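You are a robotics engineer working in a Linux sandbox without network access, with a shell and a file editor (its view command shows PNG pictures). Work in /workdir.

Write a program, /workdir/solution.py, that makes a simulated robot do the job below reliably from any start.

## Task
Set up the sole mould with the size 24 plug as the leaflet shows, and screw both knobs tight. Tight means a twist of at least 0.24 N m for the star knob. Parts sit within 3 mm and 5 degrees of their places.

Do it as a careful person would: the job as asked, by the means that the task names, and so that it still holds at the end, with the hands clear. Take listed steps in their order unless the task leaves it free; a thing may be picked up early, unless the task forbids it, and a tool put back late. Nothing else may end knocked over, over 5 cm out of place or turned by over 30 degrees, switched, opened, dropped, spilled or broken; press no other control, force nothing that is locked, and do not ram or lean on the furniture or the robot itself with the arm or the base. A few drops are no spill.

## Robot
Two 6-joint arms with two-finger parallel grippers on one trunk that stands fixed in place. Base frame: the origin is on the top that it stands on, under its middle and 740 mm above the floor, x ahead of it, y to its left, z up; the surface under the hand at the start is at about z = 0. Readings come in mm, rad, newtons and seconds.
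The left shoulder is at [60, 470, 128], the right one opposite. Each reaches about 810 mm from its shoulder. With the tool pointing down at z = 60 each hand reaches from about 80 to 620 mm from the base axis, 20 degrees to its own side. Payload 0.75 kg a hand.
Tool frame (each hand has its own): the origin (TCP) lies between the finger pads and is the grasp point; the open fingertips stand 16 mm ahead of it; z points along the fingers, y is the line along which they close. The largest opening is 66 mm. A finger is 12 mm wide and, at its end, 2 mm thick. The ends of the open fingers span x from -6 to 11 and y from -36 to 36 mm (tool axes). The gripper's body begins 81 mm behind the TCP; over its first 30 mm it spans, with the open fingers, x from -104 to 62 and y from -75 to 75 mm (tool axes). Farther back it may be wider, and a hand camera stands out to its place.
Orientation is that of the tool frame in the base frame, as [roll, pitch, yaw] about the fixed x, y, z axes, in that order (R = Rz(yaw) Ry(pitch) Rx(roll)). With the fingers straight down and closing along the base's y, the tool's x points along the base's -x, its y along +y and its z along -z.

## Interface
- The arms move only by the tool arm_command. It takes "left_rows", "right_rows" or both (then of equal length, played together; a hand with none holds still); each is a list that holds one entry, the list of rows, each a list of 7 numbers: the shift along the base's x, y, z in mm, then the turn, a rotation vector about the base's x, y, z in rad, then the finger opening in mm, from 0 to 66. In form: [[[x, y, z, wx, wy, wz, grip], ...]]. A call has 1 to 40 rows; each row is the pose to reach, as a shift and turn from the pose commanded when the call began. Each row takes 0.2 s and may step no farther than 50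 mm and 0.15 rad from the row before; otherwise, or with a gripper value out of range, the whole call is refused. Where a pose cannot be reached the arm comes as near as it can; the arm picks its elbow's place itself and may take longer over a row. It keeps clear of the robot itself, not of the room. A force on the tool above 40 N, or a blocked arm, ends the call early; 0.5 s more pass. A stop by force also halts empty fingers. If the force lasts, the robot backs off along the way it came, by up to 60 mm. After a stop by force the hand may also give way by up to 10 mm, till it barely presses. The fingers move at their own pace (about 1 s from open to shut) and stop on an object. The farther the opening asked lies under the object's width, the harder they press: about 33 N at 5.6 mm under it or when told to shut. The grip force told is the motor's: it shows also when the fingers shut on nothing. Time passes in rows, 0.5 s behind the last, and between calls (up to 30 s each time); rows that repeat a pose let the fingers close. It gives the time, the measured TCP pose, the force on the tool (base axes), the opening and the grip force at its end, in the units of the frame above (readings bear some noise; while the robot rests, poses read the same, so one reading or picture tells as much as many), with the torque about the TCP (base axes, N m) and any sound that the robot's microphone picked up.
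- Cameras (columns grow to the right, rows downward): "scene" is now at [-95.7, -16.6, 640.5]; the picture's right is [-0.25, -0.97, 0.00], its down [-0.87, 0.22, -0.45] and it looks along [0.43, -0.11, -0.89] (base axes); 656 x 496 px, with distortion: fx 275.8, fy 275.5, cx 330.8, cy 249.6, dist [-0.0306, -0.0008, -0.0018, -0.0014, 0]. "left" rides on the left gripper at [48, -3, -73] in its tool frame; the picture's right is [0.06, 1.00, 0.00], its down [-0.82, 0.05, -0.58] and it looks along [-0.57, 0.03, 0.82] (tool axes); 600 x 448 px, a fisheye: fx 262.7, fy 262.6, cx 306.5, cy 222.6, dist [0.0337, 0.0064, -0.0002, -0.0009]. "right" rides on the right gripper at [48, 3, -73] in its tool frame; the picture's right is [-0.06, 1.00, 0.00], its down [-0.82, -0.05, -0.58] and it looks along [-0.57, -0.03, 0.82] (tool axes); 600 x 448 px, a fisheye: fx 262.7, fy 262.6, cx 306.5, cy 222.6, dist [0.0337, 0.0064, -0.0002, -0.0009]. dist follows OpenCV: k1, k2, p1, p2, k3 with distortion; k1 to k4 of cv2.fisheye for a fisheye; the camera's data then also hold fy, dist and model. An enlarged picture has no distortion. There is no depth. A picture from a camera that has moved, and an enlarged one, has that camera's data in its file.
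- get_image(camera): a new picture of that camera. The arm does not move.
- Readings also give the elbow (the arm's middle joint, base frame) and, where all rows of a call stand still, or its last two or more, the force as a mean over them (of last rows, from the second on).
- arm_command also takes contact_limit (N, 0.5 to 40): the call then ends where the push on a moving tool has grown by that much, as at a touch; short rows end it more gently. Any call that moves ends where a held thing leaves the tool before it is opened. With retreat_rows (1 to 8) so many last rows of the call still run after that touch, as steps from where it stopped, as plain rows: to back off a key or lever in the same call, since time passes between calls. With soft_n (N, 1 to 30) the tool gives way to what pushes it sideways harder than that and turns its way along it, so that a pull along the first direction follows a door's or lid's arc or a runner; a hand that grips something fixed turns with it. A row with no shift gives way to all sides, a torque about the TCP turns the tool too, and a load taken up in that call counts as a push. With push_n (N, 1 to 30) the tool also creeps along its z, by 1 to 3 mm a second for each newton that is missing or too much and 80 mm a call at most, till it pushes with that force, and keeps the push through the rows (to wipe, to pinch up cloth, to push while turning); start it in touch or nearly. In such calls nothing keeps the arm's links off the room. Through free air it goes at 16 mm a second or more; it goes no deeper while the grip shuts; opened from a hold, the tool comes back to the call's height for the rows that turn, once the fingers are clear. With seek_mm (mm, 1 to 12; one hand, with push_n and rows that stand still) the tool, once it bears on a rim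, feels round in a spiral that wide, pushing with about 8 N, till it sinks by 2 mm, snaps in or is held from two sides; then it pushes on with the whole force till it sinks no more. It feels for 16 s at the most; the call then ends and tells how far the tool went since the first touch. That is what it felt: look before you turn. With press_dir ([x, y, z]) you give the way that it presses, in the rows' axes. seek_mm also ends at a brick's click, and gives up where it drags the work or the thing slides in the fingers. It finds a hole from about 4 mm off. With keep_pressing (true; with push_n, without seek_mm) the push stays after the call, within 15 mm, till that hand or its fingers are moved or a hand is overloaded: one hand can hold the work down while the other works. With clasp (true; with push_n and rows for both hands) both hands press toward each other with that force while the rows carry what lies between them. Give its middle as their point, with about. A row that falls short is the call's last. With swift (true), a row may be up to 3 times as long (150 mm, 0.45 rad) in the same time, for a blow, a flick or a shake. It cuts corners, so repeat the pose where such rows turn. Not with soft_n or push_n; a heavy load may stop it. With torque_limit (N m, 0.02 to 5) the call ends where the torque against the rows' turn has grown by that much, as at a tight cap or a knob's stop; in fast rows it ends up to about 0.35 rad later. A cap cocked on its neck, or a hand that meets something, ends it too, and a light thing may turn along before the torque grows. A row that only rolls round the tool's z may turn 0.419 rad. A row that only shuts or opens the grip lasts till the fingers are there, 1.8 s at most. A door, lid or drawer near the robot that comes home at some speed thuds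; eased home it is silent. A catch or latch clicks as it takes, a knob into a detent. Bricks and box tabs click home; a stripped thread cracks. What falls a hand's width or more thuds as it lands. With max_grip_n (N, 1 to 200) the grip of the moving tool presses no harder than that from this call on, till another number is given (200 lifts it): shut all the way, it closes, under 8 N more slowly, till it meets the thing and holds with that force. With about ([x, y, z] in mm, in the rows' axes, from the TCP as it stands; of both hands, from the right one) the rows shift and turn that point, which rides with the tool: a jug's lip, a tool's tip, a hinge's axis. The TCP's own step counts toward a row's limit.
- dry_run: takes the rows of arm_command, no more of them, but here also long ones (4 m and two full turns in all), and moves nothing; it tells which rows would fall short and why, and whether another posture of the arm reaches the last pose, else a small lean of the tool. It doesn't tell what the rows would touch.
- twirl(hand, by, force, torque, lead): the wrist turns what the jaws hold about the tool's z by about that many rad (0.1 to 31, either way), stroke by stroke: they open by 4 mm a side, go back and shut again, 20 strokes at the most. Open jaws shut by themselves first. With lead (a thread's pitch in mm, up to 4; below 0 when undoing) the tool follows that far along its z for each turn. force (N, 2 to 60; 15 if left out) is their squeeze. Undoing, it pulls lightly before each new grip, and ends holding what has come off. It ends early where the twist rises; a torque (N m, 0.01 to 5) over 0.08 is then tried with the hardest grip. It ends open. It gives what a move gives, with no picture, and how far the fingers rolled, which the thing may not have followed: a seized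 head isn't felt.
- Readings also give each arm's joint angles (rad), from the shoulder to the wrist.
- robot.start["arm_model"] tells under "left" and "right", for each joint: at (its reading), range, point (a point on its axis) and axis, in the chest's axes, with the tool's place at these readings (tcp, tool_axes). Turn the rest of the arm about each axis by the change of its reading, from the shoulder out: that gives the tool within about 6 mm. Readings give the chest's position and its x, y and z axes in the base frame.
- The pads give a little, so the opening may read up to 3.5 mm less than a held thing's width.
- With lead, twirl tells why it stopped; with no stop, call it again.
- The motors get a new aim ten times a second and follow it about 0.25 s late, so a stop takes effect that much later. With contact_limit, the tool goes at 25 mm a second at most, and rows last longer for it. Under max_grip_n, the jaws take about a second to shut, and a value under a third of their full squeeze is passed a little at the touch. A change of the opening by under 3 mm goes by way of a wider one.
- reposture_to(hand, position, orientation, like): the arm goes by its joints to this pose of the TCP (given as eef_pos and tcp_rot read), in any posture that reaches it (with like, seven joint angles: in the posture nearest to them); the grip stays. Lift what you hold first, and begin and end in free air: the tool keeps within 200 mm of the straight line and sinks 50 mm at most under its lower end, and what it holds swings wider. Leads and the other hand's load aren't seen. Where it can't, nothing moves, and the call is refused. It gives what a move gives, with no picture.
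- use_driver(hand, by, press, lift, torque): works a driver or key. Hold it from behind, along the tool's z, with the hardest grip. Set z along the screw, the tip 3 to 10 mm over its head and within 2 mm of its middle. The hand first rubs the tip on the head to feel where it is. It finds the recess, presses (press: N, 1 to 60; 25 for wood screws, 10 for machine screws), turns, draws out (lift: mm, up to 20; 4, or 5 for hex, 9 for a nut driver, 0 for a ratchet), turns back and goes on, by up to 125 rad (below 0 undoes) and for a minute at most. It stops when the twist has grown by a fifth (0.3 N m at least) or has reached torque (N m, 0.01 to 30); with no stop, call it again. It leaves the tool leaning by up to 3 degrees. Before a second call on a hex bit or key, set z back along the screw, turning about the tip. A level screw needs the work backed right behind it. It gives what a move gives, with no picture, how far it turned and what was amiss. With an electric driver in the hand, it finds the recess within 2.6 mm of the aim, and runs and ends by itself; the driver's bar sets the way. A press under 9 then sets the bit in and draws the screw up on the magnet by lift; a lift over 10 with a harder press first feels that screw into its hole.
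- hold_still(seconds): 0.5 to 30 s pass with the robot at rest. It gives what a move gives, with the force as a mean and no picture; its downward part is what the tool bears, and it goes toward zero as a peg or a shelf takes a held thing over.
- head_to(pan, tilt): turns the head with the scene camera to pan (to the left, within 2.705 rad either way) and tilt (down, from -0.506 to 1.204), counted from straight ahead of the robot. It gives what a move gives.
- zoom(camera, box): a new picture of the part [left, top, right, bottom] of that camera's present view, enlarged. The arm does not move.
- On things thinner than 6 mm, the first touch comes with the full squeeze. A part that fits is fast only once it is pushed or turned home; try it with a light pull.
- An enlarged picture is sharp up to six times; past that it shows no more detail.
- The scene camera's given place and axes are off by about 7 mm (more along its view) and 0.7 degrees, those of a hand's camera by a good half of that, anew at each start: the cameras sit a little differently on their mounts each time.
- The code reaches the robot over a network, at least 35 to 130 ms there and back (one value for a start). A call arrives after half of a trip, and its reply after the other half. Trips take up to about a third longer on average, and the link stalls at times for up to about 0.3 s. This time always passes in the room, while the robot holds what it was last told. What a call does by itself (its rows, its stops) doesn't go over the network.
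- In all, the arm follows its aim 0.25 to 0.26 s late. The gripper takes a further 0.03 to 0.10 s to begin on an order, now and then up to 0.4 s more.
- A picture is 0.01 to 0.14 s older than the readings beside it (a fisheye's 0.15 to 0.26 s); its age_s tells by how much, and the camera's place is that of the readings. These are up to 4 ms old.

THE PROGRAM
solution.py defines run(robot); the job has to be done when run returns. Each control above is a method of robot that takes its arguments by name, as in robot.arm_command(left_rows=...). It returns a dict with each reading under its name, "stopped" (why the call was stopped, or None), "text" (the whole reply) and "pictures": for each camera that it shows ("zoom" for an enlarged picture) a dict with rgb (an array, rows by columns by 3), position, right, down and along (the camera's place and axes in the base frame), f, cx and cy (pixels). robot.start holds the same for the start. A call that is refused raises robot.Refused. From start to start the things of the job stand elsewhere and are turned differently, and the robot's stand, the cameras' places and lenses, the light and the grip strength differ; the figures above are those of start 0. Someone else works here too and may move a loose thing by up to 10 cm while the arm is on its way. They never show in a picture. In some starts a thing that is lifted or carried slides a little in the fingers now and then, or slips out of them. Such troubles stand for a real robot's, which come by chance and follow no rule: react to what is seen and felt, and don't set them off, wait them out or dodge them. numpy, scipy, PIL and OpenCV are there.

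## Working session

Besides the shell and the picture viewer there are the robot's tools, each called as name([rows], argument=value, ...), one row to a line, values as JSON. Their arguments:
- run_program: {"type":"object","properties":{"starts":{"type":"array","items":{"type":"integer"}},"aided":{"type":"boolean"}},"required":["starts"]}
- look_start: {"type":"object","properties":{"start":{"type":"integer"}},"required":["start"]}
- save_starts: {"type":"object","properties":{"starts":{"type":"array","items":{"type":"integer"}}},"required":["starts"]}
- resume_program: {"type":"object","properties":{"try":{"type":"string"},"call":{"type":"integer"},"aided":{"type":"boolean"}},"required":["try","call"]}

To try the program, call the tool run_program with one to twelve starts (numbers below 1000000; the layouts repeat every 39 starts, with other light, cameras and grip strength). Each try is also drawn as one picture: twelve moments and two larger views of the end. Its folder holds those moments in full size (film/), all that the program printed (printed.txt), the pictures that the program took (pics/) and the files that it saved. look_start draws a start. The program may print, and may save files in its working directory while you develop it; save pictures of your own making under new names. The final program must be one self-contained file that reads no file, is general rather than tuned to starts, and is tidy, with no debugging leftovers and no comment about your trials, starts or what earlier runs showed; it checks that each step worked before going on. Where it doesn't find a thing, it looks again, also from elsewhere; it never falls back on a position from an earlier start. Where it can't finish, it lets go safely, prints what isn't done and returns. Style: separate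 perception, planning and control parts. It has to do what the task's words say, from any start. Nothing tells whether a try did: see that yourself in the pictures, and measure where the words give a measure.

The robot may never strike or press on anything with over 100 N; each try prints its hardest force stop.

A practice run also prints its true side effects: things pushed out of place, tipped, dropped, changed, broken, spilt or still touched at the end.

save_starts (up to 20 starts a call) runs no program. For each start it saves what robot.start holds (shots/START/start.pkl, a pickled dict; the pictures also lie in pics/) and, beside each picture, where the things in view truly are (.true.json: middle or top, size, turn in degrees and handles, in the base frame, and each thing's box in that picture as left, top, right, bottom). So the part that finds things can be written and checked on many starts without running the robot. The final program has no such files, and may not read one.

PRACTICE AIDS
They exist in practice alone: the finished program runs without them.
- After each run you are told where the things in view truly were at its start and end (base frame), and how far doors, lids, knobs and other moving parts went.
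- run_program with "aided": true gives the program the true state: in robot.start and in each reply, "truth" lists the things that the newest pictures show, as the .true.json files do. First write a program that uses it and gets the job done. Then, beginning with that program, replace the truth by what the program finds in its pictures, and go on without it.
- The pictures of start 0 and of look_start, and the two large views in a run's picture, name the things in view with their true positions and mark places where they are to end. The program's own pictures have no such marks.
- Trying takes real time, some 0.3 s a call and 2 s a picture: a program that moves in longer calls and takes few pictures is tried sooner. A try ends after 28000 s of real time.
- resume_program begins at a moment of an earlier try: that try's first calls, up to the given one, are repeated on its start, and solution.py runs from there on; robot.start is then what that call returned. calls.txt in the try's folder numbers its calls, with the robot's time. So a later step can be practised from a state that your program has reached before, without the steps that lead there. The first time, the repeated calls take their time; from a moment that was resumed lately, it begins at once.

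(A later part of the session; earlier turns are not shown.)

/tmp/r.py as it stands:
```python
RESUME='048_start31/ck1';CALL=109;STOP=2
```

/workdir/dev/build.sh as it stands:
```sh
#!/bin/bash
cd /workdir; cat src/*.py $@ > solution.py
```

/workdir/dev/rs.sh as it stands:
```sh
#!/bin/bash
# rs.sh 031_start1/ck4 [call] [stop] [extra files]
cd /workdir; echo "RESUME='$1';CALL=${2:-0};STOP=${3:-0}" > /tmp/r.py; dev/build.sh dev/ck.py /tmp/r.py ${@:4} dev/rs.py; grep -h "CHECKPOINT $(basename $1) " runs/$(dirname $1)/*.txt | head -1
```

```bash
cd /workdir; cat src/50_plan.py
```

```text
# ======================================================================================================
# Planning
# ======================================================================================================

OPEN = 66.0
# The mould is bolted down near a corner of the room; the walls are this far behind it and to its right.
CORNER_FROM_MOULD = np.array([365.0, -600.0])
NEAREST_CORNER = np.array([630.0, -570.0])
FINGERTIP = np.array([2.5, 0.0, 16.0])
TILTS = (0, 0.15, -0.15, 0.3, -0.3, 0.45, -0.45, 0.65, -0.65, 0.85, -0.85)

# Where a part may be gripped: middle, heading of the closing line, width, height of the fingertips, cost.
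GRIPS = {
    "heel": [((6, 0), np.pi / 2, 48.8, 8.5, 0.0), ((0, 0), 0, 46.6, 8.5, 0.6)],
    "toe": [((-14, 0), np.pi / 2, 61.5, 8.5, 0.0)],
    "waist": [((-3, 0), np.pi / 2, 52.0, 8.5, 0.0), ((0, 0), 0, 41.1, 8.5, 0.0)],
    "plug": [((0, 0), k * np.pi / 9, 17.8, 6.0, 0.0) for k in range(9)],
    "ring": [((-4, 40.4), np.pi / 2, 29.0, 6.2, 0.0), ((-4, -42.2), np.pi / 2, 25.5, 6.2, 0.0)],
    "top": [((0, 0), np.pi / 2, 21.0, 24.0, 0.0)],
    "knob": [((0, 0), (k + 0.5) * np.pi / 3, 34.5, 12.0, 0.0) for k in range(3)],
}
GRIP_HEIGHT = {"plug": 7.7, "knob": 19.7}
# How far a fallen plug or knob is swung over, and the tilt at which an insert is left to fall flat.
SWING, LEAN = 1.27, 0.92
CARRY_COST = 7.0
SHOVE = 45.0
# Heights above a part's seat: of the rims that it has to pass, where it is let go, and where it is well clear.
CAVITY_DEPTH = MOULD_TOP - CAVITY_FLOOR
RIMS = {"heel": [CAVITY_DEPTH], "toe": [CAVITY_DEPTH], "waist": [INSERT_HEIGHT, CAVITY_DEPTH], "plug": [INSERT_HEIGHT],
        "ring": [STUD_TOP - MOULD_TOP, INSERT_HEIGHT - CAVITY_DEPTH], "top": [STUD_TOP - SEATS["top"][2, 3], TOP_BOSS],
        "knob": [STUD_TOP - PLATES_TOP - 1]}
DROP = {"heel": 1.0, "toe": 1.0, "waist": 1.0, "plug": 10.5, "ring": 5.0, "top": -0.5, "knob": 6.0}
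# Ways round: how far to rise and to draw the arm in or out, and how far the waist may swing toward the trunk.
DETOURS = ((0, 0, 3), (25, 0, 3), (50, 0, 3), (15, 0, 1.35), (25, 70, 3), (25, 0, 1.15), (50, 70, 3), (50, 0, 0.95),
           (90, 40, 3), (50, 70, 1.1), (50, 160, 3), (100, 70, 0.9), (100, 160, 1.0), (170, 250, 0.8))
RISE = {"ring": 48.0, "top": 40.0}


class Grasp:
    """The tool's pose in a part's frame, and the stance in which that part is set down on the table.

    The tool comes down at entry, and goes on from there.
    """

    def __init__(self, tool, width, cost, stance=np.eye(4), entry=None):
        self.tool, self.entry = tool, tool if entry is None else entry
        self.width, self.cost, self.stance = width, cost, stance
        self.opening = min(OPEN, width + 16) if width else 0.0


def slant(tool):
    return np.pi - tilt_of(tool)


def upright_grasps(kind):
    for (middle, heading, width, height, cost), flip, tilt in product(GRIPS[kind], (0, np.pi), TILTS):
        axes = fingers_down(heading + flip + np.pi / 2) @ about_y(tilt)
        tip = np.array([*middle, (height if abs(tilt) < 0.5 or height > 10 else 4) + 4.8 * abs(np.sin(tilt))])
        tool = frame(axes, tip - axes @ (FINGERTIP * (0 if kind == "knob" else 1, 1, 1)))
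        # The toe is nearly as wide as the jaws open, so they slide on from its tip.
        yield Grasp(tool, width, cost, entry=shifted(tool, (22, 0, 0)) if kind == "toe" else None)


def fallen_grasps(kind, rest):
    """Grasps that carry a fallen plug or knob as it lies, and slanting ones that swing it over till it tips up."""
    pose = resting(kind, rest)
    lines = ([(heading + np.pi / 6, width, GRIP_HEIGHT[kind]) for _, heading, width, _, _ in GRIPS[kind]] if rest > 3
             else [(np.pi / 2, GRIPS[kind][0][2], GRIP_HEIGHT[kind])])
    if rest == np.pi / 2:
        lines.append((0.0, 2 * middle_of(kind)[2], middle_of(kind)[2]))
    for (heading, width, height), flip, tilt in product(lines, (0, np.pi), TILTS):
        axes = fingers_down(heading + flip + np.pi / 2) @ about_y(tilt)
        tip = carry(pose, height * UP) + (2 + RADIUS[kind] / 4) * axes[:, 2]
        tip[2] = max(tip[2], 2.8 + 4.8 * abs(np.sin(tilt)))
        tool = inverse(pose) @ frame(axes, tip - axes @ FINGERTIP)
        yield Grasp(tool, width, CARRY_COST, pose)
        swung = turn(-np.sign(tilt) * min(SWING, rest) * axes[:, 1]) @ pose[:3, :3]
        if abs(tilt) > 0.5 and tilt_of(swung) < rest - 1.1:
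            yield Grasp(tool, width, 0.0, grounded(kind, swung))


def edge_grasps(kind):
    """Grasps across an insert's thickness, which set it down leaning so that it falls flat with its top up."""
    prism = SHAPES[kind][0]
    for heading, flip in product(np.arange(24) * np.pi / 12, (1, -1)):
        out = about_z(heading)[:, 0]
        rim = max(run for run in np.arange(0, 50, 0.5) if prism.depth_at(run * out) > 0)
        axes = np.c_[np.cross(flip * UP, -out), flip * UP, -out]
        tip = middle_of(kind) + (rim - (10.5 if kind == "waist" else 16)) * out
        yield Grasp(frame(axes, tip - axes @ FINGERTIP), INSERT_HEIGHT, 0.0,
                    grounded(kind, about_y(-LEAN) @ about_z(-heading)))


def overturned_grasps(kind):
    """Slanting grasps that swing an overturned insert onto a straight side, and grasps that carry it as it lies."""
    outline = SHAPES[kind][0].loops[0][0]
    for grasp in upright_grasps(kind):
        tool, entry = FLIP @ grasp.tool, FLIP @ grasp.entry
        swung = turn(1.5 * unit(np.cross(UP, grasp.tool[:3, 2]))) @ FLIP[:3, :3]
        heights = outline @ swung[2, :2]
        if 0.5 < grasp.tool[2, 0] < 0.7 and np.sum(heights < heights.min() + 0.8) > 36:
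            yield Grasp(tool, grasp.width, grasp.cost, grounded(kind, swung), entry)
        yield Grasp(tool, grasp.width, CARRY_COST, FLIP, entry)


GRASPS = {(kind, rest): list(fallen_grasps(kind, rest) if rest else upright_grasps(kind))
          for kind in GRIPS for rest in RESTS.get(kind, (0.0,))}
GRASPS.update({(kind, np.pi / 2): [*edge_grasps(kind), *upright_grasps(kind)] for kind in INSERTS})
GRASPS.update({(kind, np.pi): [*overturned_grasps(kind), *edge_grasps(kind)] for kind in INSERTS})


def hand_points(opening):
    """Points on the fingers and on the gripper's body, in the tool's frame."""
    z = np.r_[16, 12, 8, 4, 0, -6, -12, -20, -28, -36, -48, -60, -72]
    at, points = [-72, -36, -12, 16], []
    for level, low, high, outer in zip(z, *(np.interp(z, at, values) for values in (
            [-28, -21, -12.4, -2.3], [26, 17, 13.1, 7.4], [43, 43, 14, 2]))):
        points.append(grid(np.linspace(low, high, 4), np.linspace(0, outer, 2 + int(outer / 9)), [level]))
    fingers = [finger_points(np.concatenate(points), opening, side) for side in (-1, 1)]
    body = grid(np.linspace(-104, 62, 12), np.linspace(-75, 75, 11), [-81, -111, -150])
    return np.concatenate(fingers + [body, grid([48, 70], [-18, 18], [-60, -75])])


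def part_points(kind):
    """Points all over a part's outside."""
    loop = SHAPES[kind][0].loops[0][0][::12]
    return np.concatenate([np.c_[loop * share, np.full(len(loop), height)]
                           for share in (1, 0.85, 0.7, 0.5, 0.25) for height in (0, SHAPES[kind][0].top)])


def clearance(points, things):
    """The least distance of the points from the things, up to 12 mm."""
    least, low, high = 12.0, points.min(0), points.max(0)
    for thing in things:
        if norm(np.clip(thing.place, low, high)[:2] - thing.place[:2]) < RADIUS[thing.kind] + 12:
            local = carry(inverse(thing.pose), points)
            for prism in thing.shape:
                near = local[(local[:, 2] < prism.top + 12) & (local[:, 2] > prism.bottom - 12)]
                if len(near):
                    gaps = np.maximum(-prism.depth_at(near), np.maximum(near[:, 2] - prism.top, prism.bottom - near[:, 2]))
                    least = min(least, gaps.min())
    return least


def approach(tool, rise=22.0):
    """The two poses that lead to a place of work: just above it, and farther back along the fingers."""
    near = shifted(tool, rise * unit(UP - tool[2, 1] * tool[:3, 1]))
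    return near, shifted(near, -35 * tool[:3, 2])


class Move:
    """One hand carries a thing to a goal, which is its seat or a place on the table on the way there."""

    def __init__(self, cost, thing, hand, grasp, goal, final):
        self.cost, self.thing, self.hand, self.grasp, self.goal, self.final = cost, thing, hand, grasp, goal, final


class Planner:
    RELAY_COST = 1.6
    # Room to spare from the robot's own body, and what it costs to make do with it.
    SPARES = ((9, 0.0), (3, 2.5))

    def __init__(self, scene, hands):
        self.scene, self.hands = scene, hands

    def room(self, points):
        """How far the points keep from the walls, less a margin."""
        corner = self.scene.mould.place[:2] + CORNER_FROM_MOULD if self.scene.all("mould") else NEAREST_CORNER
        return min(corner[0] - points[:, 0].max(), points[:, 1].min() - corner[1]) - 10

    def elbow_room(self, arm, joints):
        """How far the leaning upper arm keeps from the wall, which may stand right beside the robot."""
        heading = arm.sense * joints[0]
        lean = UPPER_ARM[2] * np.sin(joints[1]) * np.array([[np.cos(heading), np.sin(heading), 0]])
        return self.room(arm.shoulder + lean) - 20

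    def strain(self, hand, tool):
        """How awkward a pose is for the arm; infinite where it is out of reach."""
        joints = hand.calibration.rough_joints(tool)
        room = np.minimum(joints - hand.arm.limits[:, 0], hand.arm.limits[:, 1] - joints)
        if joints[2] < 0.48 or room.min() < 0.1 or joints[4] < 0.2 or self.elbow_room(hand.arm, joints) < 0:
            return np.inf
        return 5 * max(0, 1.0 - joints[2]) ** 2 + 2 * max(0, 0.5 - room[5]) + max(0, 0.7 - joints[4])

    def station(self, hand, grasp, thing, pose, seat=False):
        """The cost of having the hand at a thing that lies at pose."""
        tool = shifted(pose, seat * DROP[thing.kind] * UP) @ grasp.tool
        if slant(tool) > (1.0 if not seat else 0.05 if thing.kind == "knob" else 0.5):
            return np.inf
        stages = [tool, *approach(tool if seat else pose @ grasp.entry, RISE.get(thing.kind, 22.0) if seat else 22.0)]
        cost = max(self.strain(hand, stage) for stage in stages)
        if cost == np.inf:
            return np.inf
        points, others = hand_points(grasp.opening), self.scene.besides(thing) + self.scene.body
        if seat:
            points = points[points[:, 2] < 10]
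        placed = [carry(stage, points) for stage in stages + [pose @ grasp.entry] * (not seat)]
        gap = min(min(clearance(where, others), self.room(where)) for where in placed)
        heights = np.min([where[:, 2] for where in placed], 0)
        lowest = heights[points[:, 2] < -20].min()
        if min(gap, lowest - 8, heights.min()) < 0.5:
            return np.inf
        return cost + grasp.cost / 2 + 0.75 * slant(tool) + 0.12 * (12 - min(gap, lowest)) * (not seat or gap < 2.5)

    def allowed(self, hand, grasp, pose, spare):
        """Asks the robot whether the arm keeps clear of its own body there, with some room to spare."""
        for tool in [pose @ grasp.tool, pose @ grasp.entry][:1 + (grasp.entry is not grasp.tool)]:
            body = min(self.scene.body, key=lambda part: norm((part.place - tool[:3, 3])[:2]))
            away = (tool[:3, 3] - body.place) * (1, 1, 0)
            way = [shifted(tool, 100 * (unit(away) + UP)), approach(tool)[1], shifted(tool, -spare * unit(away))]
            if norm(away) < 220 and not hand.can_reach(way):
                return False
        return True

    def feasible(self, thing, options):
        """Yields those options (cost, hand, grasp, ...) in which the hand gets at a thing, the best first."""
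        ranked = [(option[0] + extra, spare, option) for option in options for spare, extra in self.SPARES]
        for cost, spare, option in sorted(ranked, key=lambda entry: entry[0]):
            if cost < np.inf and self.allowed(*option[1:3], thing.pose, spare):
                yield option

    def transfer(self, thing, seats, avoid=()):
        """The best next move that brings a thing toward one of some poses in its seat, or None."""
        picks, places = {}, {}
        for hand in self.hands:
            for grasp in GRASPS[thing.kind, 0]:
                picks[hand, grasp] = self.station(hand, grasp, thing, thing.pose) + avoid.count((hand, grasp))
                places[hand, grasp] = min((self.station(hand, grasp, thing, seat, True), k) for k, seat in enumerate(seats))
        last = min(places, key=places.get)
        options = [(picks[key] + places[key][0], *key, seats[places[key][1]]) for key in picks]
        options += [(picks[key] + places[last][0] + self.RELAY_COST, *key, None) for key in picks]
        for cost, hand, grasp, seat in self.feasible(thing, options):
            goal = self.relay_spot(thing, (hand, grasp), last) if seat is None else seat
            if goal is not None:
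                return Move(cost, thing, hand, grasp, goal, seat is not None)
        return None

    def righting(self, thing, avoid=()):
        """The best next move that brings a fallen thing toward standing again, or None."""
        grasps = GRASPS[thing.kind, thing.rest]
        swings = [grasp for grasp in grasps if tilt_of(grasp.stance) < thing.rest - 0.5]
        options = [(self.station(*key, thing, thing.pose) + avoid.count(key), *key) for key in product(self.hands, grasps)]
        for cost, hand, grasp in self.feasible(thing, options):
            goal = self.relay_spot(thing, (hand, grasp), (hand, grasp if grasp in swings else swings[0]))
            if goal is not None:
                return Move(cost, thing, hand, grasp, goal, False)
        return None

    def remoteness(self, places, hands):
        """How far places lie from the part of the table where the hands work at ease."""
        return 3 * np.maximum(0, 190 - norm(places)) + sum(
            np.maximum(0, abs(norm(places - hand.arm.shoulder[:2]) - 400) - 90) ** 2 / 20 for hand in hands)

    def shove(self, thing):
        """The best push with shut fingers that brings a thing which cannot be gripped into the open, or None."""
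        others, body = self.scene.besides(thing) + self.scene.body, carry(thing.pose, part_points(thing.kind))
        middle, back, options = thing.middle, inverse(thing.pose), []
        for way in (about_z(k * np.pi / 8)[:, 0] for k in range(16)):
            gaps = [clearance(body + run * way, others) for run in np.linspace(0, SHOVE + 10, 6)]
            if min(gaps[1:]) < min(gaps[0], 4) - 0.5:
                continue
            behind = body[norm(np.cross(body - middle, way)[:, 2:]) < 9]
            start = middle + (min((behind - middle) @ way) - 18) * way
            start[2] = behind[:, 2].min() + 7
            for hand, heading, tilt in product(self.hands, np.arange(8) * np.pi / 4, TILTS[:9]):
                axes = fingers_down(heading) @ about_y(tilt)
                entry = frame(axes, start - axes @ FINGERTIP)
                grasp = Grasp(back @ shifted(entry, (SHOVE + 14) * way), 0.0, 0.0, entry=back @ entry)
                cost = self.station(hand, grasp, thing, thing.pose) + 0.2 * (12 - gaps[-1])
                if cost < np.inf and clearance(carry(entry, hand_points(0)), [thing]) > 3:
                    options.append((cost + self.remoteness((middle + SHOVE * way)[:2], [hand]) / 150, hand, grasp))
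        return next((Move(cost, thing, hand, grasp, None, False) for cost, hand, grasp in self.feasible(thing, options)), None)

    def over(self, hand, point):
        """The pose, upright and turned about as the hand is now, that has the fingertips' middle at a point."""
        turns = sorted(np.arange(-6, 6) * np.pi / 6, key=abs)
        poses = [frame(axes, point - axes @ FINGERTIP) for axes in (fingers_down(yaw_of(hand.pose) + t) for t in turns)]
        return min(poses, key=lambda pose: self.strain(hand, pose) + abs(hand.joints_for(pose)[5] - hand.joints[5]) / 4)

    def viewpoint(self, thing):
        """A hand, and its pose for a close look at a thing; at one that has fallen, from its top or its bottom."""
        options, summit = [], carry(thing.pose, np.r_[part_points(thing.kind), [thing.shape[-1].top * UP]])[:, 2].max()
        for hand, heading, tilt in product(self.hands, np.arange(12) * np.pi / 6, TILTS[:9]):
            axes = fingers_down(heading) @ about_y(tilt)
            tool = frame(axes, (*thing.middle[:2], summit + 15) - 55 * axes[:, 2])
            end_on = abs(unit(carry(tool, hand.eye.nominal[:3, 3]) - thing.middle) @ thing.pose[:3, 2])
            options.append((self.strain(hand, tool) + abs(tilt) + 4 * max(0, 0.6 - end_on), hand, tool))
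        for cost, hand, tool in sorted(options, key=lambda option: option[0]):
            points = carry(tool, hand_points(OPEN))
            if cost < np.inf and min(clearance(points, self.scene.things + self.scene.body), self.room(points)) > 8:
                if hand.can_reach([shifted(tool, 60 * UP), tool]):
                    return hand, tool
        raise Setback(f"the {thing.kind} is out of sight")

    def relay_spot(self, thing, giver, taker):
        """A free place on the table where one grasp can leave the thing and another can take it up."""
        others = self.scene.besides(thing) + self.scene.body
        stance = giver[1].stance
        outline = carry(stance, part_points(thing.kind))
        outline[:, :2] += (25 if tilt_of(stance) else 14) * unit(outline[:, :2])
        closing = giver[1].tool @ flat(0, 0, np.pi / 2)
        heading = yaw_of(thing.pose @ closing) - yaw_of(stance @ closing)
        spots = grid(np.arange(130, 480, 25.0), np.arange(-350, 351, 25.0))
        order = self.remoteness(spots, (giver[0], taker[0]))
        order += norm(spots - thing.place[:2]) + norm(spots - self.scene.mould.place[:2]) / 2
        found = []
        for spot in spots[np.argsort(order)]:
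            for change in np.arange(-4, 4) * np.pi / 4:
                base = flat(*spot, heading + change)
                pose, points = base @ stance, carry(base, outline)
                if clearance(points, others) < 11:
                    continue
                cost = sum(self.station(hand, grasp, thing, pose) for hand, grasp in (giver, taker))
                if cost < np.inf:
                    found.append((cost + 0.05 * abs(change) + 0.004 * len(found) + 1 - self.scene.bare(points), pose))
            if len(found) > 120:
                break
        for _, pose in sorted(found, key=lambda option: option[0])[:20]:
            if self.allowed(*giver, pose, 15) and self.allowed(*taker, pose, 15):
                return pose
        return None

    def route(self, hand, goal):
        """Joint angles that lead the hand, with what it holds, clear of all things to a pose."""
        points = hand_points(max(hand.opening, hand.grip))
        if hand.held:
            points = np.r_[points, carry(hand.held.pose, part_points(hand.held.kind))]
        others = self.scene.things + self.scene.body
        ends = [hand.joints, hand.joints_for(goal)]

        def detour(joints, lift, draw, swing):
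            """The posture that is higher, nearer to the middle of the arm's range and swung away from the trunk."""
            pose = hand.arm.pose(joints)
            out = (pose[:3, 3] - hand.arm.shoulder) * (1, 1, 0)
            pose = shifted(pose, lift * UP + np.clip(330 - norm(out), -draw, draw) * unit(out))
            nearer = (hand.arm.joints(shifted(pose, -step * unit(out))) for step in range(0, 300, 5))
            result = next((result for result in nearer if result[2] > 0.45), joints.copy())
            result[3::2] = np.clip(joints[3::2] + wrapped(result[3::2] - joints[3::2]), -3, 3)
            result[0] = min(result[0], swing)
            return result

        best = (-np.inf, None)
        for lift, draw, swing in DETOURS:
            path = [ends[0], *(detour(end, lift, draw, swing) for end in ends if lift), ends[1]]
            gaps = []
            for before, after in zip(path, path[1:]):
                for share in np.linspace(0, 1, 2 + int(abs(after - before) @ (30, 25, 15, 8, 8, 5))):
                    joints = before + share * (after - before)
                    where = carry(hand.calibration.pose(joints), points)
                    gaps.append(min(clearance(where, others), where[:, 2].min() - 40, self.room(where),
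                                    self.elbow_room(hand.arm, joints) + 12))
            gap = min(gaps) - min(gaps[0], gaps[-1], 11)
            if gap > best[0] and hand.can_follow(path[1:]):
                best = (gap, path[1:])
            if best[0] > -0.5:
                break
        DEBUG and best[0] < -0.5 and log("  ROUTE tight", best[0])
        if best[1] is None:
            raise Setback(f"the {hand.side} arm finds no way")
        return best[1]
```

```bash
cd /workdir; cat src/70_hand.py src/90_main.py src/00_head.py dev/rs.py
```

```text
# ======================================================================================================
# Control
# ======================================================================================================

class Hand:
    """Moves one arm to true poses, making up for its calibration and for the give in its joints.

    A joint rests below its command by its sag and trails it by its friction, so the command leads by both.
    The trim is what the last landings still missed by.
    """

    def __init__(self, robot, side):
        self.robot, self.side = robot, side
        self.arm = Kinematics(robot.start, side)
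        self.calibration = Calibration(self.arm)
        self.eye = Eye(robot, side, self.calibration)
        self.grip = OPEN
        self.held = self.grasp = None
        self.parked, self.rested = None, False
        self.trim, self.landings = np.zeros(6), 0
        self.take(robot.start)
        self.command = self.command_for(self.joints)

    def take(self, reply):
        self.reply = reply
        self.joints = wound_like(self.arm.joints(tool_reading(reply, self.side)),
                                 np.delete(reply[self.side + "_joint angles"], 2))
        self.opening = reply[self.side + "_gripper_width"]
        self.push = reply[self.side + "_force"][2]
        return reply

    @property
    def pose(self):
        return self.calibration.pose(self.joints)

    @property
    def holding(self):
        return self.grip == 0 and self.opening > 0.6 * self.grasp.width

    @property
    def laden(self):
        return self.held is not None and self.held.kind in LARGE

    def tool_for(self, goal, height):
        """The tool's pose that has the held part at a height above a goal."""
        return shifted(goal, height * UP) @ inverse(self.held.pose)

    def command_for(self, joints, way=0.0):
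        """The command that brings the joints to these angles, each turning the given way (-1 to 1)."""
        reach = norm((self.arm.pose(joints)[:3, 3] - self.arm.shoulder)[:2]) / 1000
        sag = np.array([0, 0.040 * reach, 0.008, 0, 0, 0])
        friction = np.array([0.0014, 0.027 * reach, 0.005, 0.0015, 0.0035, 0.0023])
        if self.laden:
            sag = sag + (0, 0.024 * reach, 0.010, 0, 0, 0)
            friction = friction + (0.001, 0.015 * reach, 0.006, 0.002, 0.003, 0.003)
        return joints - sag + way * friction + self.trim

    def joints_for(self, pose):
        """The joint readings at which the tool truly has this pose."""
        asked = self.arm.pose(self.calibration.rough_joints(pose))
        for _ in range(3):
            asked = nudged(asked, difference(pose, self.calibration.pose(self.arm.joints(asked))))
        return self.arm.joints(asked)

    def joints_near(self, pose):
        """The joint readings for a pose close by: in the present posture, and short of the joints' ends."""
        return np.clip(wound_like(self.joints_for(pose), self.joints), *(self.arm.limits + (0.06, -0.06)).T)

    def dry_run(self, path):
        """What the robot says about a way through a list of joint angles, and how many rows that took."""
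        origin, before, rows, last = self.arm.pose(self.command), self.joints, [], np.zeros(3)
        for joints in path:
            count = int(np.clip(abs(joints - before).max() / 0.3, 1, 36 // len(path)))
            for k in range(count):
                step = difference(self.arm.pose(self.command_for(before + (joints - before) * (k + 1) / count)), origin)
                turns = [step[3:] + 2 * np.pi * whole * unit(step[3:]) for whole in (-1, 0, 1)]
                last = turns[np.argmin(norm(turns - last))]
                rows.append([*map(float, step[:3]), *map(float, last), float(self.grip)])
            before = joints
        try:
            return self.robot.dry_run(**{self.side + "_rows": [rows]})["text"], len(rows)
        except self.robot.Refused as why:
            DEBUG and log("  dry refused", why)
            return "", len(rows)

    def can_follow(self, path):
        text = self.dry_run(path)[0]
        DEBUG and "fall short" in text and log("  dry:", text[:300])
        return "fall short" not in text

    def can_reach(self, poses):
        text, count = self.dry_run([self.joints_for(pose) for pose in poses])
        return str(count) not in re.findall(r"\d+", text.split("(")[0])

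    def rest(self):
        """Waits till the arm, which follows its command late, has come to rest."""
        if not self.rested:
            self.take(self.robot.hold_still(seconds=0.5))
            self.rested = True

    def see(self, focus=None):
        """The hand's pictures are older than its readings, so they are taken at rest."""
        self.rest()
        return self.eye.take(self.joints, self.opening, focus)

    def check(self, reply):
        self.parked, self.rested = None, False
        if self.take(reply)["stopped"]:
            self.command = self.joints
            raise Setback(f"the {self.side} arm was stopped: {reply['stopped']}")

    def send(self, rows, **limits):
        self.check(self.robot.arm_command(**{self.side + "_rows": [rows]}, **limits))

    def drive(self, commands, pace):
        """Leads the command through a list of joint angles, by pace mm a row at most."""
        poses = [self.arm.pose(self.command)]
        for before, joints in zip([self.command] + commands, commands):
            probes = [self.arm.pose(before + (joints - before) * k / 8) for k in range(9)]
            steps = np.array([difference(b, a) for a, b in zip(probes, probes[1:])])
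            count = int(np.ceil(8 * max(norm(steps[:, :3]).max() / pace, norm(steps[:, 3:]).max() / 0.14, 0.1)))
            poses += [self.arm.pose(before + (joints - before) * (k + 1) / count) for k in range(count)]
        origin, rows = poses[0], []
        for previous, pose in zip(poses, poses[1:] + poses[-1:]):
            if len(rows) == 40 or norm(difference(pose, origin)[3:]) > 2.8:
                self.send(rows)
                origin, rows = previous, []
            rows.append([*map(float, difference(pose, origin)), float(self.grip)])
        self.send(rows)
        self.command = commands[-1]

    def follow(self, path, pace=35.0):
        """Leads the joints through a list of angles."""
        ways = np.clip(np.diff([self.joints, *path], axis=0) / 0.002, -1, 1)
        self.drive([self.command_for(joints, way) for joints, way in zip(path, ways)], pace)
        self.landings = 0

    def go(self, *poses, pace=15.0):
        """Moves along straight lines."""
        path, before = [], self.pose
        for pose in poses:
            step = difference(pose, before)
            count = 1 + int(norm(step[:3]) / 15)
            path += [self.joints_near(nudged(before, step * (k + 1) / count)) for k in range(count)]
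            before = pose
        self.follow(path, pace)

    def reposture(self, command):
        """Goes by the joints, which is the arm's most exact way."""
        pose = self.arm.pose(command)
        self.check(self.robot.reposture_to(
            hand=self.side, position=pose[:3, 3].tolist(), like=np.insert(command, 2, 0).tolist(),
            orientation=Rotation.from_matrix(pose[:3, :3]).as_euler("xyz").tolist()))
        self.command = command

    def aim(self, command):
        """Sets a command close to the present one."""
        try:
            self.reposture(command)
        except self.robot.Refused:
            self.drive([command], 15.0)
        self.rest()

    def descent(self, pose, rise):
        """The joints above a pose and at it, and the way that each one turns in between."""
        top, end = self.joints_near(shifted(pose, rise * UP)), self.joints_near(pose)
        return top, end, np.where(end - top > -0.0005, 1.0, -1.0)

    def lower(self, pose, rise=5.0, touching=False):
        """Comes down on a pose from above. Each joint arrives from the same side every time, so its miss repeats."""
        top, end, way = self.descent(pose, rise)
        self.aim(self.command_for(top - (0.012 if self.laden else 0.004) * way, -way))
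        if self.laden:
            self.drive([self.command_for(end - 0.001 * way, way)], 3.0)
        self.aim(self.command_for(end, way))
        if not touching:
            self.landings += 1
            self.trim = self.trim + (end - self.joints) / min(self.landings, 3)

    def sink(self, pose):
        """Goes on down after a landing, with all joints still turning the same way."""
        _, end, way = self.descent(pose, 5.0)
        self.aim(self.command_for(end, way))

    def height_above(self, goal):
        return (self.pose @ self.held.pose)[2, 3] - goal[2, 3]

    def descend(self, goal, height, free=np.inf, reach=3.0):
        """Sinks the held part in short steps to a height above a goal, making up for what it lags or leads by.

        Above the height free it touches nothing, so there each joint's miss goes into the trim.
        A touch ends the descent if it comes within reach of the height.
        """
        at, lag, push = self.height_above(goal), 0.0, self.push
        for step in np.r_[np.linspace(at, height, 2 + int(abs(at - height) / 6))[1:], height, height]:
            if at < height + 0.8 or at < height + reach and self.push > push + 4.5:
                break
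            self.sink(self.tool_for(goal, step - lag))
            at = self.height_above(goal)
            DEBUG and log("    descend %.1f" % step, (difference(self.pose @ self.held.pose, goal) * [1, 1, 1, 57, 57, 57]).round(1), self.push)
            if min(step, at) > free:
                self.trim = self.trim + (self.joints_near(self.tool_for(goal, step)) - self.joints) / 3
            else:
                lag = np.clip(lag + (at - step) / 2, -3, 3)

    def lift(self, height):
        """Rises straight up."""
        self.go(shifted(self.pose, height * UP))

    def roll(self, angle, pace, torque=None):
        """Turns the wrist clockwise, seen from above; tells whether it got there without meeting the torque."""
        axis, count = self.arm.pose(self.command)[:3, 2], min(39, 1 + int(abs(angle) / pace))
        rows = [[0.0, 0.0, 0.0, *map(float, axis * angle * min(1, (k + 1) / count)), float(self.grip)]
                for k in range(count + 1)]
        try:
            self.send(rows, **({"torque_limit": torque} if torque else {}))
        except Setback:
            DEBUG and log("  roll stopped:", self.reply["stopped"])
            if not torque or "torque" not in self.reply["stopped"]:
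                raise
            return False
        self.command = self.command + np.eye(6)[5] * angle * self.arm.sense
        return True

    @property
    def twist(self):
        """The torque that the hand puts on what it turns clockwise."""
        return -np.dot(self.reply[self.side + "_wrist_torque"], self.arm.pose(self.joints)[:3, 2])

    def sway(self, pose, shifts):
        """Sinks to a pose while waist and wrist alone, which have little friction, shift the tool sideways."""
        _, end, way = self.descent(pose, 5.0)
        start, nimble = self.joints, [0, 4]
        slope = self.calibration.model(end)[2][:2, nimble]
        commands, before = [], start
        for k, shift in enumerate(shifts):
            joints = start + (end - start) * min(1, 2 * (k + 1) / len(shifts))
            joints[nimble] += np.linalg.solve(slope, shift)
            way[nimble] = np.clip((joints - before)[nimble] / 0.001, -1, 1)
            commands.append(self.command_for(joints, way))
            before = joints
        self.drive(commands, 15.0)

        self.grip = opening
        self.send([[0.0] * 6 + [float(opening)]] * 2)


def run(robot):
    job = Job(robot)
    if not job.work():
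        print("Not done:", ", ".join(NAMES[kind] for kind in STEPS[job.done:]))
    try:
        job.park()
    except (Setback, robot.Refused) as why:
        print("The hands are not parked:", why)
"""Sets up the sole mould: heel and toe, waist, size 24 plug, ring plate, top plate, two knobs.

The file has four parts: geometry (frames, the arms, the shapes of the parts), perception, planning and
control. Lengths are in mm, angles in rad. Poses are 4 x 4 matrices in the world frame, which is the base
frame as the scene camera sees it, levelled on the table top.
"""
import re
from itertools import product

import cv2
import numpy as np
from scipy.interpolate import CubicSpline
from scipy.spatial.transform import Rotation


class Setback(Exception):
    """A step did not work; it may work after a new look at the table."""


def run(robot):
    if robot.start['time_s']<1: return
    j=resume(robot,RESUME)
    if CALL:
        j.robot.n=CALL;j.stale=True;j.setbacks=1
        for h in j.hands: h.take(robot.start);h.command=h.command_for(h.joints);h.parked=None;h.grip=min(66,max(h.opening,30))
    if STOP: globals()['STEPS']=STEPS[:STOP]
    j.work();j.park()
```

```bash
cd /workdir; cat src/40_scene.py
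```

```text
# ---- The things on the table ----

SEARCH_CELLS = {"ring": 4, "top": 4, "mould": 4, "leaflet": 5, "heel": 3, "toe": 3, "waist": 2.5, "knob": 2.5,
                "plug": 2, "tin": 3}
COUNTS = {"knob": 2, "plug": 3}
TABLE_MIDDLE, TABLE_REACH = (320, 0), (420, 700)
LEGIBLE = 0.55
CAMERA_SPREAD = (7, 7, 10, 0.012, 0.012, 0.012)


def lying(shift, yaw):
    """The covariance of a thing that lies on the table."""
    return np.diag(np.square([shift, shift, 0.0, 0.0, 0.0, yaw]))


def overlaps(thing, other):
    """Whether the middle of one lies in the other, seen from above."""
    return any(prism.depth_at(carry(inverse(b.pose), a.place)) > 0 or norm((a.place - b.place)[:2]) < 14
               for a, b in ((thing, other), (other, thing)) for prism in b.shape[:2])


class Sight(View):
    """What one camera sees from where it is now."""

    def __init__(self, robot, camera):
        self.robot, self.camera = robot, camera
        picture = Picture(robot.get_image(camera=camera)["pictures"][camera])
        mask_rim(picture)
        super().__init__([picture], picture.reported)

    def enlarge(self, place, radius, scale=1.0):
        """An enlarged picture of a ball, or None if that is out of view."""
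        wide, middle = self.pictures[0], carry(inverse(self.pose), place)
        pixel = wide.pixels(middle)
        if not wide.shows(pixel):
            return None
        half = np.array([wide.size[0] / wide.size[1] if self.camera == "scene" else 1, 1])
        half = half * max(wide.size[1] / 12, radius * wide.focal[0] / (middle[2] if self.camera == "scene" else norm(middle)))
        half = np.minimum(half, wide.size / 2 - 1)
        pixel = np.clip(pixel, half, wide.size - half)
        box = [int(round(value)) for value in (*(pixel - half), *(pixel + half))]
        return Picture(self.robot.zoom(camera=self.camera, box=box)["pictures"]["zoom"], scale)

    def table_colour(self):
        pixels = plane_pixels(self, self.pictures[0], np.arange(60, 520, 10), np.arange(-450, 450, 10), 0)
        colours = self.pictures[0].colours(pixels)[self.pictures[0].shows(pixels)]
        return np.median(colours[colours[:, 1] > 1.05 * colours[:, 0]], 0)


class Scene:
    """Where the things are."""

    def __init__(self, robot):
        self.robot = robot
        self.things = []
        self.body = [Thing("pole", frame())] + [
            Thing("foot", flat(*Kinematics(robot.start, side).shoulder[:2])) for side in SIDES]
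        self.mount = self.sight = self.first_sight = self.table = None

    def all(self, kind):
        return [thing for thing in self.things if thing.kind == kind]

    def besides(self, *things):
        return [thing for thing in self.things if thing not in things]

    @property
    def mould(self):
        return self.all("mould")[0]

    def overlook(self, pan=0.0, tilt=1.0):
        """Turns the head and takes the scene camera's view."""
        self.robot.head_to(pan=pan, tilt=tilt)
        self.robot.hold_still(seconds=0.5)
        sight = Sight(self.robot, "scene")
        if self.mount is None:
            sight.cov = np.diag(np.square(CAMERA_SPREAD))
        else:
            sight.pose = sight.pose @ self.mount
        return sight

    def survey(self, sight):
        """Finds all things that are not in their seats yet; forgets those that are not where they were."""
        table, pictures = sight.table_colour(), []
        self.things = [thing for thing in self.things if thing.seated or thing.kind == "mould"]
        for kind, cell in SEARCH_CELLS.items():
            turns = (0, 0.8) if kind == "leaflet" else (0, np.pi)
            found = locate(sight, sight.pictures[0], kind, TABLE_MIDDLE, TABLE_REACH, cell, table, turns=turns)
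            if kind == "leaflet":
                self.things += self.leaflet_among(sight, found, table)
            for _ in range(12):
                pose, score = next(found, (None, 0)) if len(self.all(kind)) < COUNTS.get(kind, 1) else (None, 0)
                if score < 0.7:
                    break
                rough = Thing(kind, pose)
                if any(overlaps(rough, other) for other in self.things + self.body):
                    continue
                picture = sight.enlarge(rough.place + 10 * UP, 1.05 * RADIUS[kind] + 15)
                thing = picture and self.examine(sight, picture, rough, table)
                if thing:
                    self.things.append(thing)
                    pictures.append(picture)
        if self.mount is None and self.all("mould"):
            self.level(sight, pictures)
        self.sight, self.first_sight, self.table = sight, self.first_sight or sight, table
        for kind in RESTS:
            if self.all("mould") and len(self.all(kind)) < COUNTS[kind]:
                self.search_fallen(sight, kind)

    def surface(self, point):
        """The height of what lies around a point, or of the table."""
        around = point + grid([-8, 0, 8], [-8, 0, 8], [0])
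        return max([0.0] + [thing.place[2] + prism.top for thing in self.things if thing.kind in (*SEATS, "mould")
                            for prism in thing.shape[:2 if thing.kind == "mould" else 1] if thing.kind != "plug"
                            and prism.depth_at(carry(inverse(thing.pose), around)).max() > 0])

    @property
    def hole(self):
        """The pose of a plug in the waist insert."""
        return frame(self.mould.pose[:3, :3], carry(self.all("waist")[0].pose, (*PLUG_IN_WAIST, 0)))

    def patches(self, sight, kind):
        """Yields the points at which the scene camera sees the colour of a small part that is not known yet."""
        picture, height = sight.pictures[0], middle_of(kind)[2]
        xs, ys = (centre + np.arange(-reach, reach, 3.0) for centre, reach in zip(TABLE_MIDDLE, TABLE_REACH))
        others = [thing for thing in self.things if thing.kind not in LARGE]
        tint = tints_of(sight, picture, kind, self.table, others)[0].astype(np.float32)
        tint = cv2.remap(tint, plane_pixels(sight, picture, xs, ys, height).astype(np.float32), None, cv2.INTER_LINEAR)
        if kind in INSERTS:
            now, first = (view.pictures[0].colours(plane_pixels(view, view.pictures[0], xs, ys, height))
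                          / view.table_colour() for view in (sight, self.first_sight))
            tint = tint * np.clip(norm(now - first) / 0.15 - 1, 0, 1)
        tint = cv2.GaussianBlur(tint, (0, 0), RADIUS[kind] / 6)
        while tint.max() > 0.25:
            row, column = np.unravel_index(tint.argmax(), tint.shape)
            cv2.circle(tint, (int(column), int(row)), int(RADIUS[kind] / 1.5), 0, -1)
            point = np.array([xs[column], ys[row], height])
            ray = point + np.outer(np.arange(70, -1, -1), (sight.place - point) / (sight.place[2] - height))
            hidden = any(prism.hides(carry(inverse(other.pose), [point]), carry(inverse(other.pose), sight.place), 5)[0]
                         for other in self.all("leaflet") + self.all("tin") for prism in other.shape)
            on_table = self.surface(point) or self.bare(point + grid([-25, 25], [-25, 0, 25], [0])) > 0.2
            if (on_table or kind in INSERTS) and not hidden:
                yield next(step for step in ray if step[2] < self.surface(step) + height + 0.5)

    def search_tumbled(self, sight, kind):
        """Looks, where the table has changed, for an insert that may lie any way up and on other things."""
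        upright, self.things = self.all(kind), self.besides(*self.all(kind))
        finds = [(0.6, thing) for thing in upright]
        for _, point in zip(range(4), self.patches(sight, kind)):
            picture = sight.enlarge(point, 60, 0.8)
            DEBUG and log("  patch", point.round())
            if picture:
                finds.append(match_attitudes(View([picture], sight.pose), kind, point, self.table, self.things))
                finds[-1][1].aloft = True
                if finds[-1][0] > 0.75:
                    break
        share, thing = max(finds, key=lambda find: find[0], default=(0, None))
        self.things += [thing] if share > 0.5 else []

    def search_fallen(self, sight, kind):
        """Looks for plugs or knobs that lie on their side, on their head or on other things."""
        for _, point in zip(range(6), self.patches(sight, kind)):
            if len(self.all(kind)) == COUNTS[kind]:
                break
            if kind == "plug" and any(waist.seated for waist in self.all("waist")) and norm(
                    np.cross(self.hole[:3, 3] + 15 * UP - point, unit(point - sight.place))) < 8:
                self.things.append(Thing(kind, self.hole))
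                self.things[-1].aloft, self.things[-1].size = True, 0.0
                continue
            picture = sight.enlarge(point, 40, 0.6)
            thing = picture and self.identify(View([picture], sight.pose), kind, point, self.things)
            self.things += [thing] if thing else []

    def identify(self, view, kind, middle, others):
        """The small part near a point of an enlarged picture, whichever way it lies; None if there is none."""
        if kind in INSERTS:
            share, thing = match_attitudes(view, kind, middle, self.table, others)
            thing.put_to_rest()
            DEBUG and log("  identified", round(share, 2), thing.middle.round(1), "tilt %.2f" % tilt_of(thing.pose), thing.aloft)
            return thing if share > 0.66 else None
        score, thing = match_rests(view, kind, middle, self.surface(middle), self.table, others)
        if score < 1.1:
            return None
        if kind == "plug":
            # Its ends look alike but for the digits: suppose that the end in view bears them, then check.
            for _ in range(2):
                facing = carry(inverse(thing.pose), view.place)[2] > middle_of(kind)[2]
                DEBUG and facing and log("  face", max(read_plug(view, view.pictures[0], thing).values())[0])
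                if not facing or max(read_plug(view, view.pictures[0], thing).values())[0] < LEGIBLE:
                    base, thing.rest = thing.pose @ inverse(resting(kind, thing.rest)), np.pi - thing.rest
                    thing.pose = base @ flat(0, 0, np.pi) @ resting(kind, thing.rest)
                if facing:
                    break
            thing.size = 0.0
            if not thing.rest:
                self.read_size(view, view.pictures[0], thing)
        return thing

    def search_aloft(self, sight, kind):
        """Looks for a plate on the mould and on the other plate."""
        finds = []
        for base in [thing for thing in self.things if thing.kind in LARGE and not thing.seated]:
            level = max(thing.place[2] + thing.shape[0].top for thing in self.things
                        if thing is base or (thing.seated and thing.kind in LARGE and base.kind == "mould"))
            picture = sight.enlarge(base.place + level * UP, RADIUS[base.kind] + 80)
            if picture:
                found = locate(sight, picture, kind, base.place, 70, SEARCH_CELLS[kind] / 2, self.table, level)
                for (_, (pose, score)), flip in product(zip(range(3), found), (0, np.pi)):
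                    finds.append((score, *self.pin_down(sight, picture, kind, pose @ flat(0, 0, flip))))
        DEBUG and log("aloft", kind, [(round(a, 2), round(b, 2), c.place.round()) for a, b, c in finds])
        finds = [(score + share, thing) for score, share, thing in finds if score > 0.55 and share > 0.5]
        if finds:
            self.things.append(max(finds, key=lambda find: find[0])[1])
            self.things[-1].aloft = True

    def pin_down(self, sight, picture, kind, pose):
        """Fits a thing that may lie higher or lower than it seems; returns the share of edges met and the thing."""
        ray = unit(pose[:3, 3] - sight.place)
        doubt = np.diag(np.square([1.5, 1.5, 1.5, 0.03, 0.03, 0.04]))
        doubt[:3, :3] += 7 ** 2 * np.outer(ray, ray)
        thing, view = Thing(kind, pose, doubt), View([picture], sight.pose)
        fit([view], [thing], reaches=(5, 4, 3, 2, 1.5))
        thing.cov = doubt
        return support([view], [thing])[0], thing

    def bare(self, points, sight=None):
        """The share of the points where a sight, or else the last survey, shows nothing but the table."""
        sight = sight or self.sight
        pixels = sight.pictures[0].pixels(carry(inverse(sight.pose), points))[None]
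        return np.mean(likeness(sight.pictures[0].colours(pixels), "table", self.table) > 0.3)

    def disturbed(self, sight):
        """Whether the table shows where a loose thing should be."""
        for thing in self.things:
            if thing.kind in SEATS or thing.kind == "knob":
                prism = thing.shape[0]
                points = grid(*[np.linspace(-1, 1, 21) * RADIUS[thing.kind]] * 2, [prism.top])
                points = carry(thing.pose, points[prism.depth_at(points) > 3])
                if not thing.seated and (thing.rest or self.bare(points, sight) > 0.3):
                    DEBUG and log("disturbed", thing.kind, self.bare(points, sight))
                    return True
        return False

    def leaflet_among(self, sight, found, table):
        """Of the strips that may be its foot, takes the one with paper above it and the table before it."""
        picture, across = sight.pictures[0], np.linspace(-200, 200, 30)
        paper = np.stack([np.c_[np.full(30, 0.57 * z - 12), across, np.full(30, z)] for z in range(10, 260, 10)])
        ground = np.stack([np.c_[np.full(30, x), across, np.zeros(30)] for x in range(-60, -20, 10)])

        def share(pose, points, kind):
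            pixels = picture.pixels(carry(inverse(sight.pose) @ pose, points))
            return np.mean(likeness(picture.colours(pixels), kind, table) * picture.shows(pixels))

        def merit(candidate):
            return candidate[1] + share(candidate[0], paper, "leaflet") + share(candidate[0], ground, "table")

        candidates = [candidate for _, candidate in zip(range(8), found)]
        return [Thing("leaflet", pose) for pose, _ in sorted(candidates, key=merit)[-1:]]

    def examine(self, sight, picture, rough, table):
        """Looks closely at a find; returns the thing if it is what it seemed."""
        kind, results = rough.kind, []
        cell = max(0.6, RADIUS[kind] / 60)
        pose, score = next(locate(sight, picture, kind, rough.place, 10, cell, table), (None, 0))
        if score < 0.6:
            return None
        for flip in (0, np.pi) if kind in LARGE else (0,):
            view = View([picture], sight.pose, sight.cov)
            thing = Thing(kind, pose @ flat(0, 0, flip), lying(10, 0.1))
            fit([view], [thing], self.things, reaches=(8, 6, 4, 3, 2, 1.5) if kind in LARGE else (3, 2, 1.5))
            results.append((support([view], [thing], self.things)[0], view, thing))
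        share, view, thing = max(results, key=lambda result: result[0])
        DEBUG and log(kind, round(score, 2), np.round([r[0] for r in results], 2))
        if share < (0.8 if kind in RESTS else 0.62 if kind in LARGE else 0.5):
            return None
        if kind in LARGE:
            sight.pose, sight.cov = view.pose, view.cov
        return thing if kind != "plug" or self.read_size(view, picture, thing) else None

    @staticmethod
    def read_size(view, picture, plug):
        """Tells whether a plug's digits are legible.

        Notes by how much the wanted size fits them better than any other, and turns the plug's pose to them.
        """
        matches = read_plug(view, picture, plug)
        DEBUG and log({k: (round(float(a), 2), round(float(np.degrees(wrapped(b))), 1)) for k, (a, b) in matches.items()})
        match, angle = matches.pop(WANTED_SIZE)
        rival = max(matches.values())[0]
        plug.size = match - max(rival, LEGIBLE)
        if plug.size > -0.05:
            plug.pose = plug.pose @ flat(0, 0, angle)
        return max(match, rival) > LEGIBLE + 0.1

    def level(self, sight, pictures):
        """Fits the scene camera and all things together, which makes the table level."""
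        view = View(pictures, sight.pose, CAMERA_SPREAD)
        view.expected = sight.pictures[0].reported
        for thing in self.things:
            thing.cov = lying(20, 0.1)
        fit([view], self.besides(*self.all("leaflet")), self.all("leaflet"), reaches=(6, 4, 3, 2, 1.5, 1.5))
        sight.pose, sight.cov = view.pose, np.zeros((6, 6))
        self.mount = inverse(sight.pictures[0].reported) @ view.pose
```

```bash
cd /workdir; dev/rs.sh 048_start28/ck1 0 2; tail -30 runs/048_start28/log.txt | cut -c1-200; ls runs | tail -20
```

```text
  85 CHECKPOINT ck1 85 107.2 real 220
 146 Setback: the toe insert is out of reach
 150 ring 1.5 [0.97 0.66]
 151 top 1.4 [0.94 0.85]
 152 toe 1.44 [0.95]
 153 waist 1.49 [0.83]
 154 knob 1.43 [0.97]
 155 knob 1.44 [0.98]
 156 plug 1.43 [0.95]
 156 {23: (0.98, -91.2), 24: (0.76, -97.2), 25: (0.88, -92.7)}
 157 plug 1.45 [0.95]
 157 {23: (0.77, -160.2), 24: (0.97, -165.6), 25: (0.74, -169.1)}
 158 plug 1.44 [0.95]
 158 {23: (0.88, -88.7), 24: (0.73, -85.7), 25: (0.97, -90.2)}
 159 tin 1.01 [0.65]
 163 Setback: the toe insert is out of reach
 167 ring 1.5 [0.97 0.66]
 168 top 1.4 [0.93 0.85]
 169 toe 1.44 [0.95]
 170 waist 1.49 [0.84]
 171 knob 1.44 [0.97]
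 172 knob 1.44 [0.99]
 173 plug 1.44 [0.96]
 173 {23: (0.76, -161.2), 24: (0.97, -166.5), 25: (0.74, -170.1)}
 174 plug 1.43 [0.94]
 174 {23: (0.98, -91.3), 24: (0.76, -97.6), 25: (0.88, -92.7)}
 175 plug 1.44 [0.94]
 175 {23: (0.88, -88.1), 24: (0.73, -84.1), 25: (0.97, -89.5)}
 176 tin 1.0 [0.65]
 180 Setback: the toe insert is out of reach
 180 Not done: toe insert, waist insert, size 24 plug, ring plate, top plate, star knob, star knob
042_start13
043_start13
044_start16
045_start16
046_start16
047_start14
048_start21
048_start22
048_start23
048_start25
048_start26
048_start27
048_start28
048_start29
048_start30
048_start31
048_start32
048_start33
049_start23
050_start31
```

resume_program(try="048_start28", call=85, aided=true)

```text
start 28: the program ran to its end; ended at 285 s after 187 calls; force stops 0; side effects: none; picture: runs/051_start28/film.png
truly, at the start (base frame, mm): heel insert middle [95.0, -70.0, 8.0], turned 54.0 degrees; waist insert middle [166.0, 161.0, 8.0], turned -37.0 degrees; toe insert middle [126.0, 336.0, 8.0], turned -137.0 degrees; size plug middle [360.0, -227.0, 8.0], turned -167.0 degrees; ring plate middle [424.0, 251.0, 7.0], turned 22.0 degrees; top plate middle [370.0, -403.0, 22.0], turned 84.0 degrees; star knob middle [169.0, -254.0, 14.0], turned -82.0 degrees; star knob middle [39.0, -290.0, 14.0], turned -84.0 degrees; mould leaflet middle [563.0, -73.0, 133.0], turned -87.0 degrees; size plug middle [205.0, -380.0, 8.0], turned -90.0 degrees; size plug middle [260.0, -410.0, 8.0], turned -90.0 degrees
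truly, at the end (base frame, mm): heel insert middle [315.0, -16.0, 26.0], turned -90.0 degrees; waist insert middle [166.0, 161.0, 8.0], turned -37.0 degrees; toe insert middle [314.0, -114.0, 26.0], turned -90.0 degrees; size plug middle [360.0, -227.0, 8.0], turned -167.0 degrees; ring plate middle [424.0, 251.0, 7.0], turned 22.0 degrees; top plate middle [370.0, -403.0, 22.0], turned 84.0 degrees; star knob middle [169.0, -254.0, 14.0], turned -82.0 degrees; star knob middle [39.0, -290.0, 14.0], turned -84.0 degrees; size plug middle [260.0, -410.0, 8.0], turned -90.0 degrees; size plug middle [205.0, -380.0, 8.0], turned -90.0 degrees; sealed wax tin middle [595.0, -470.0, 30.0], turned -78.0 degrees
```

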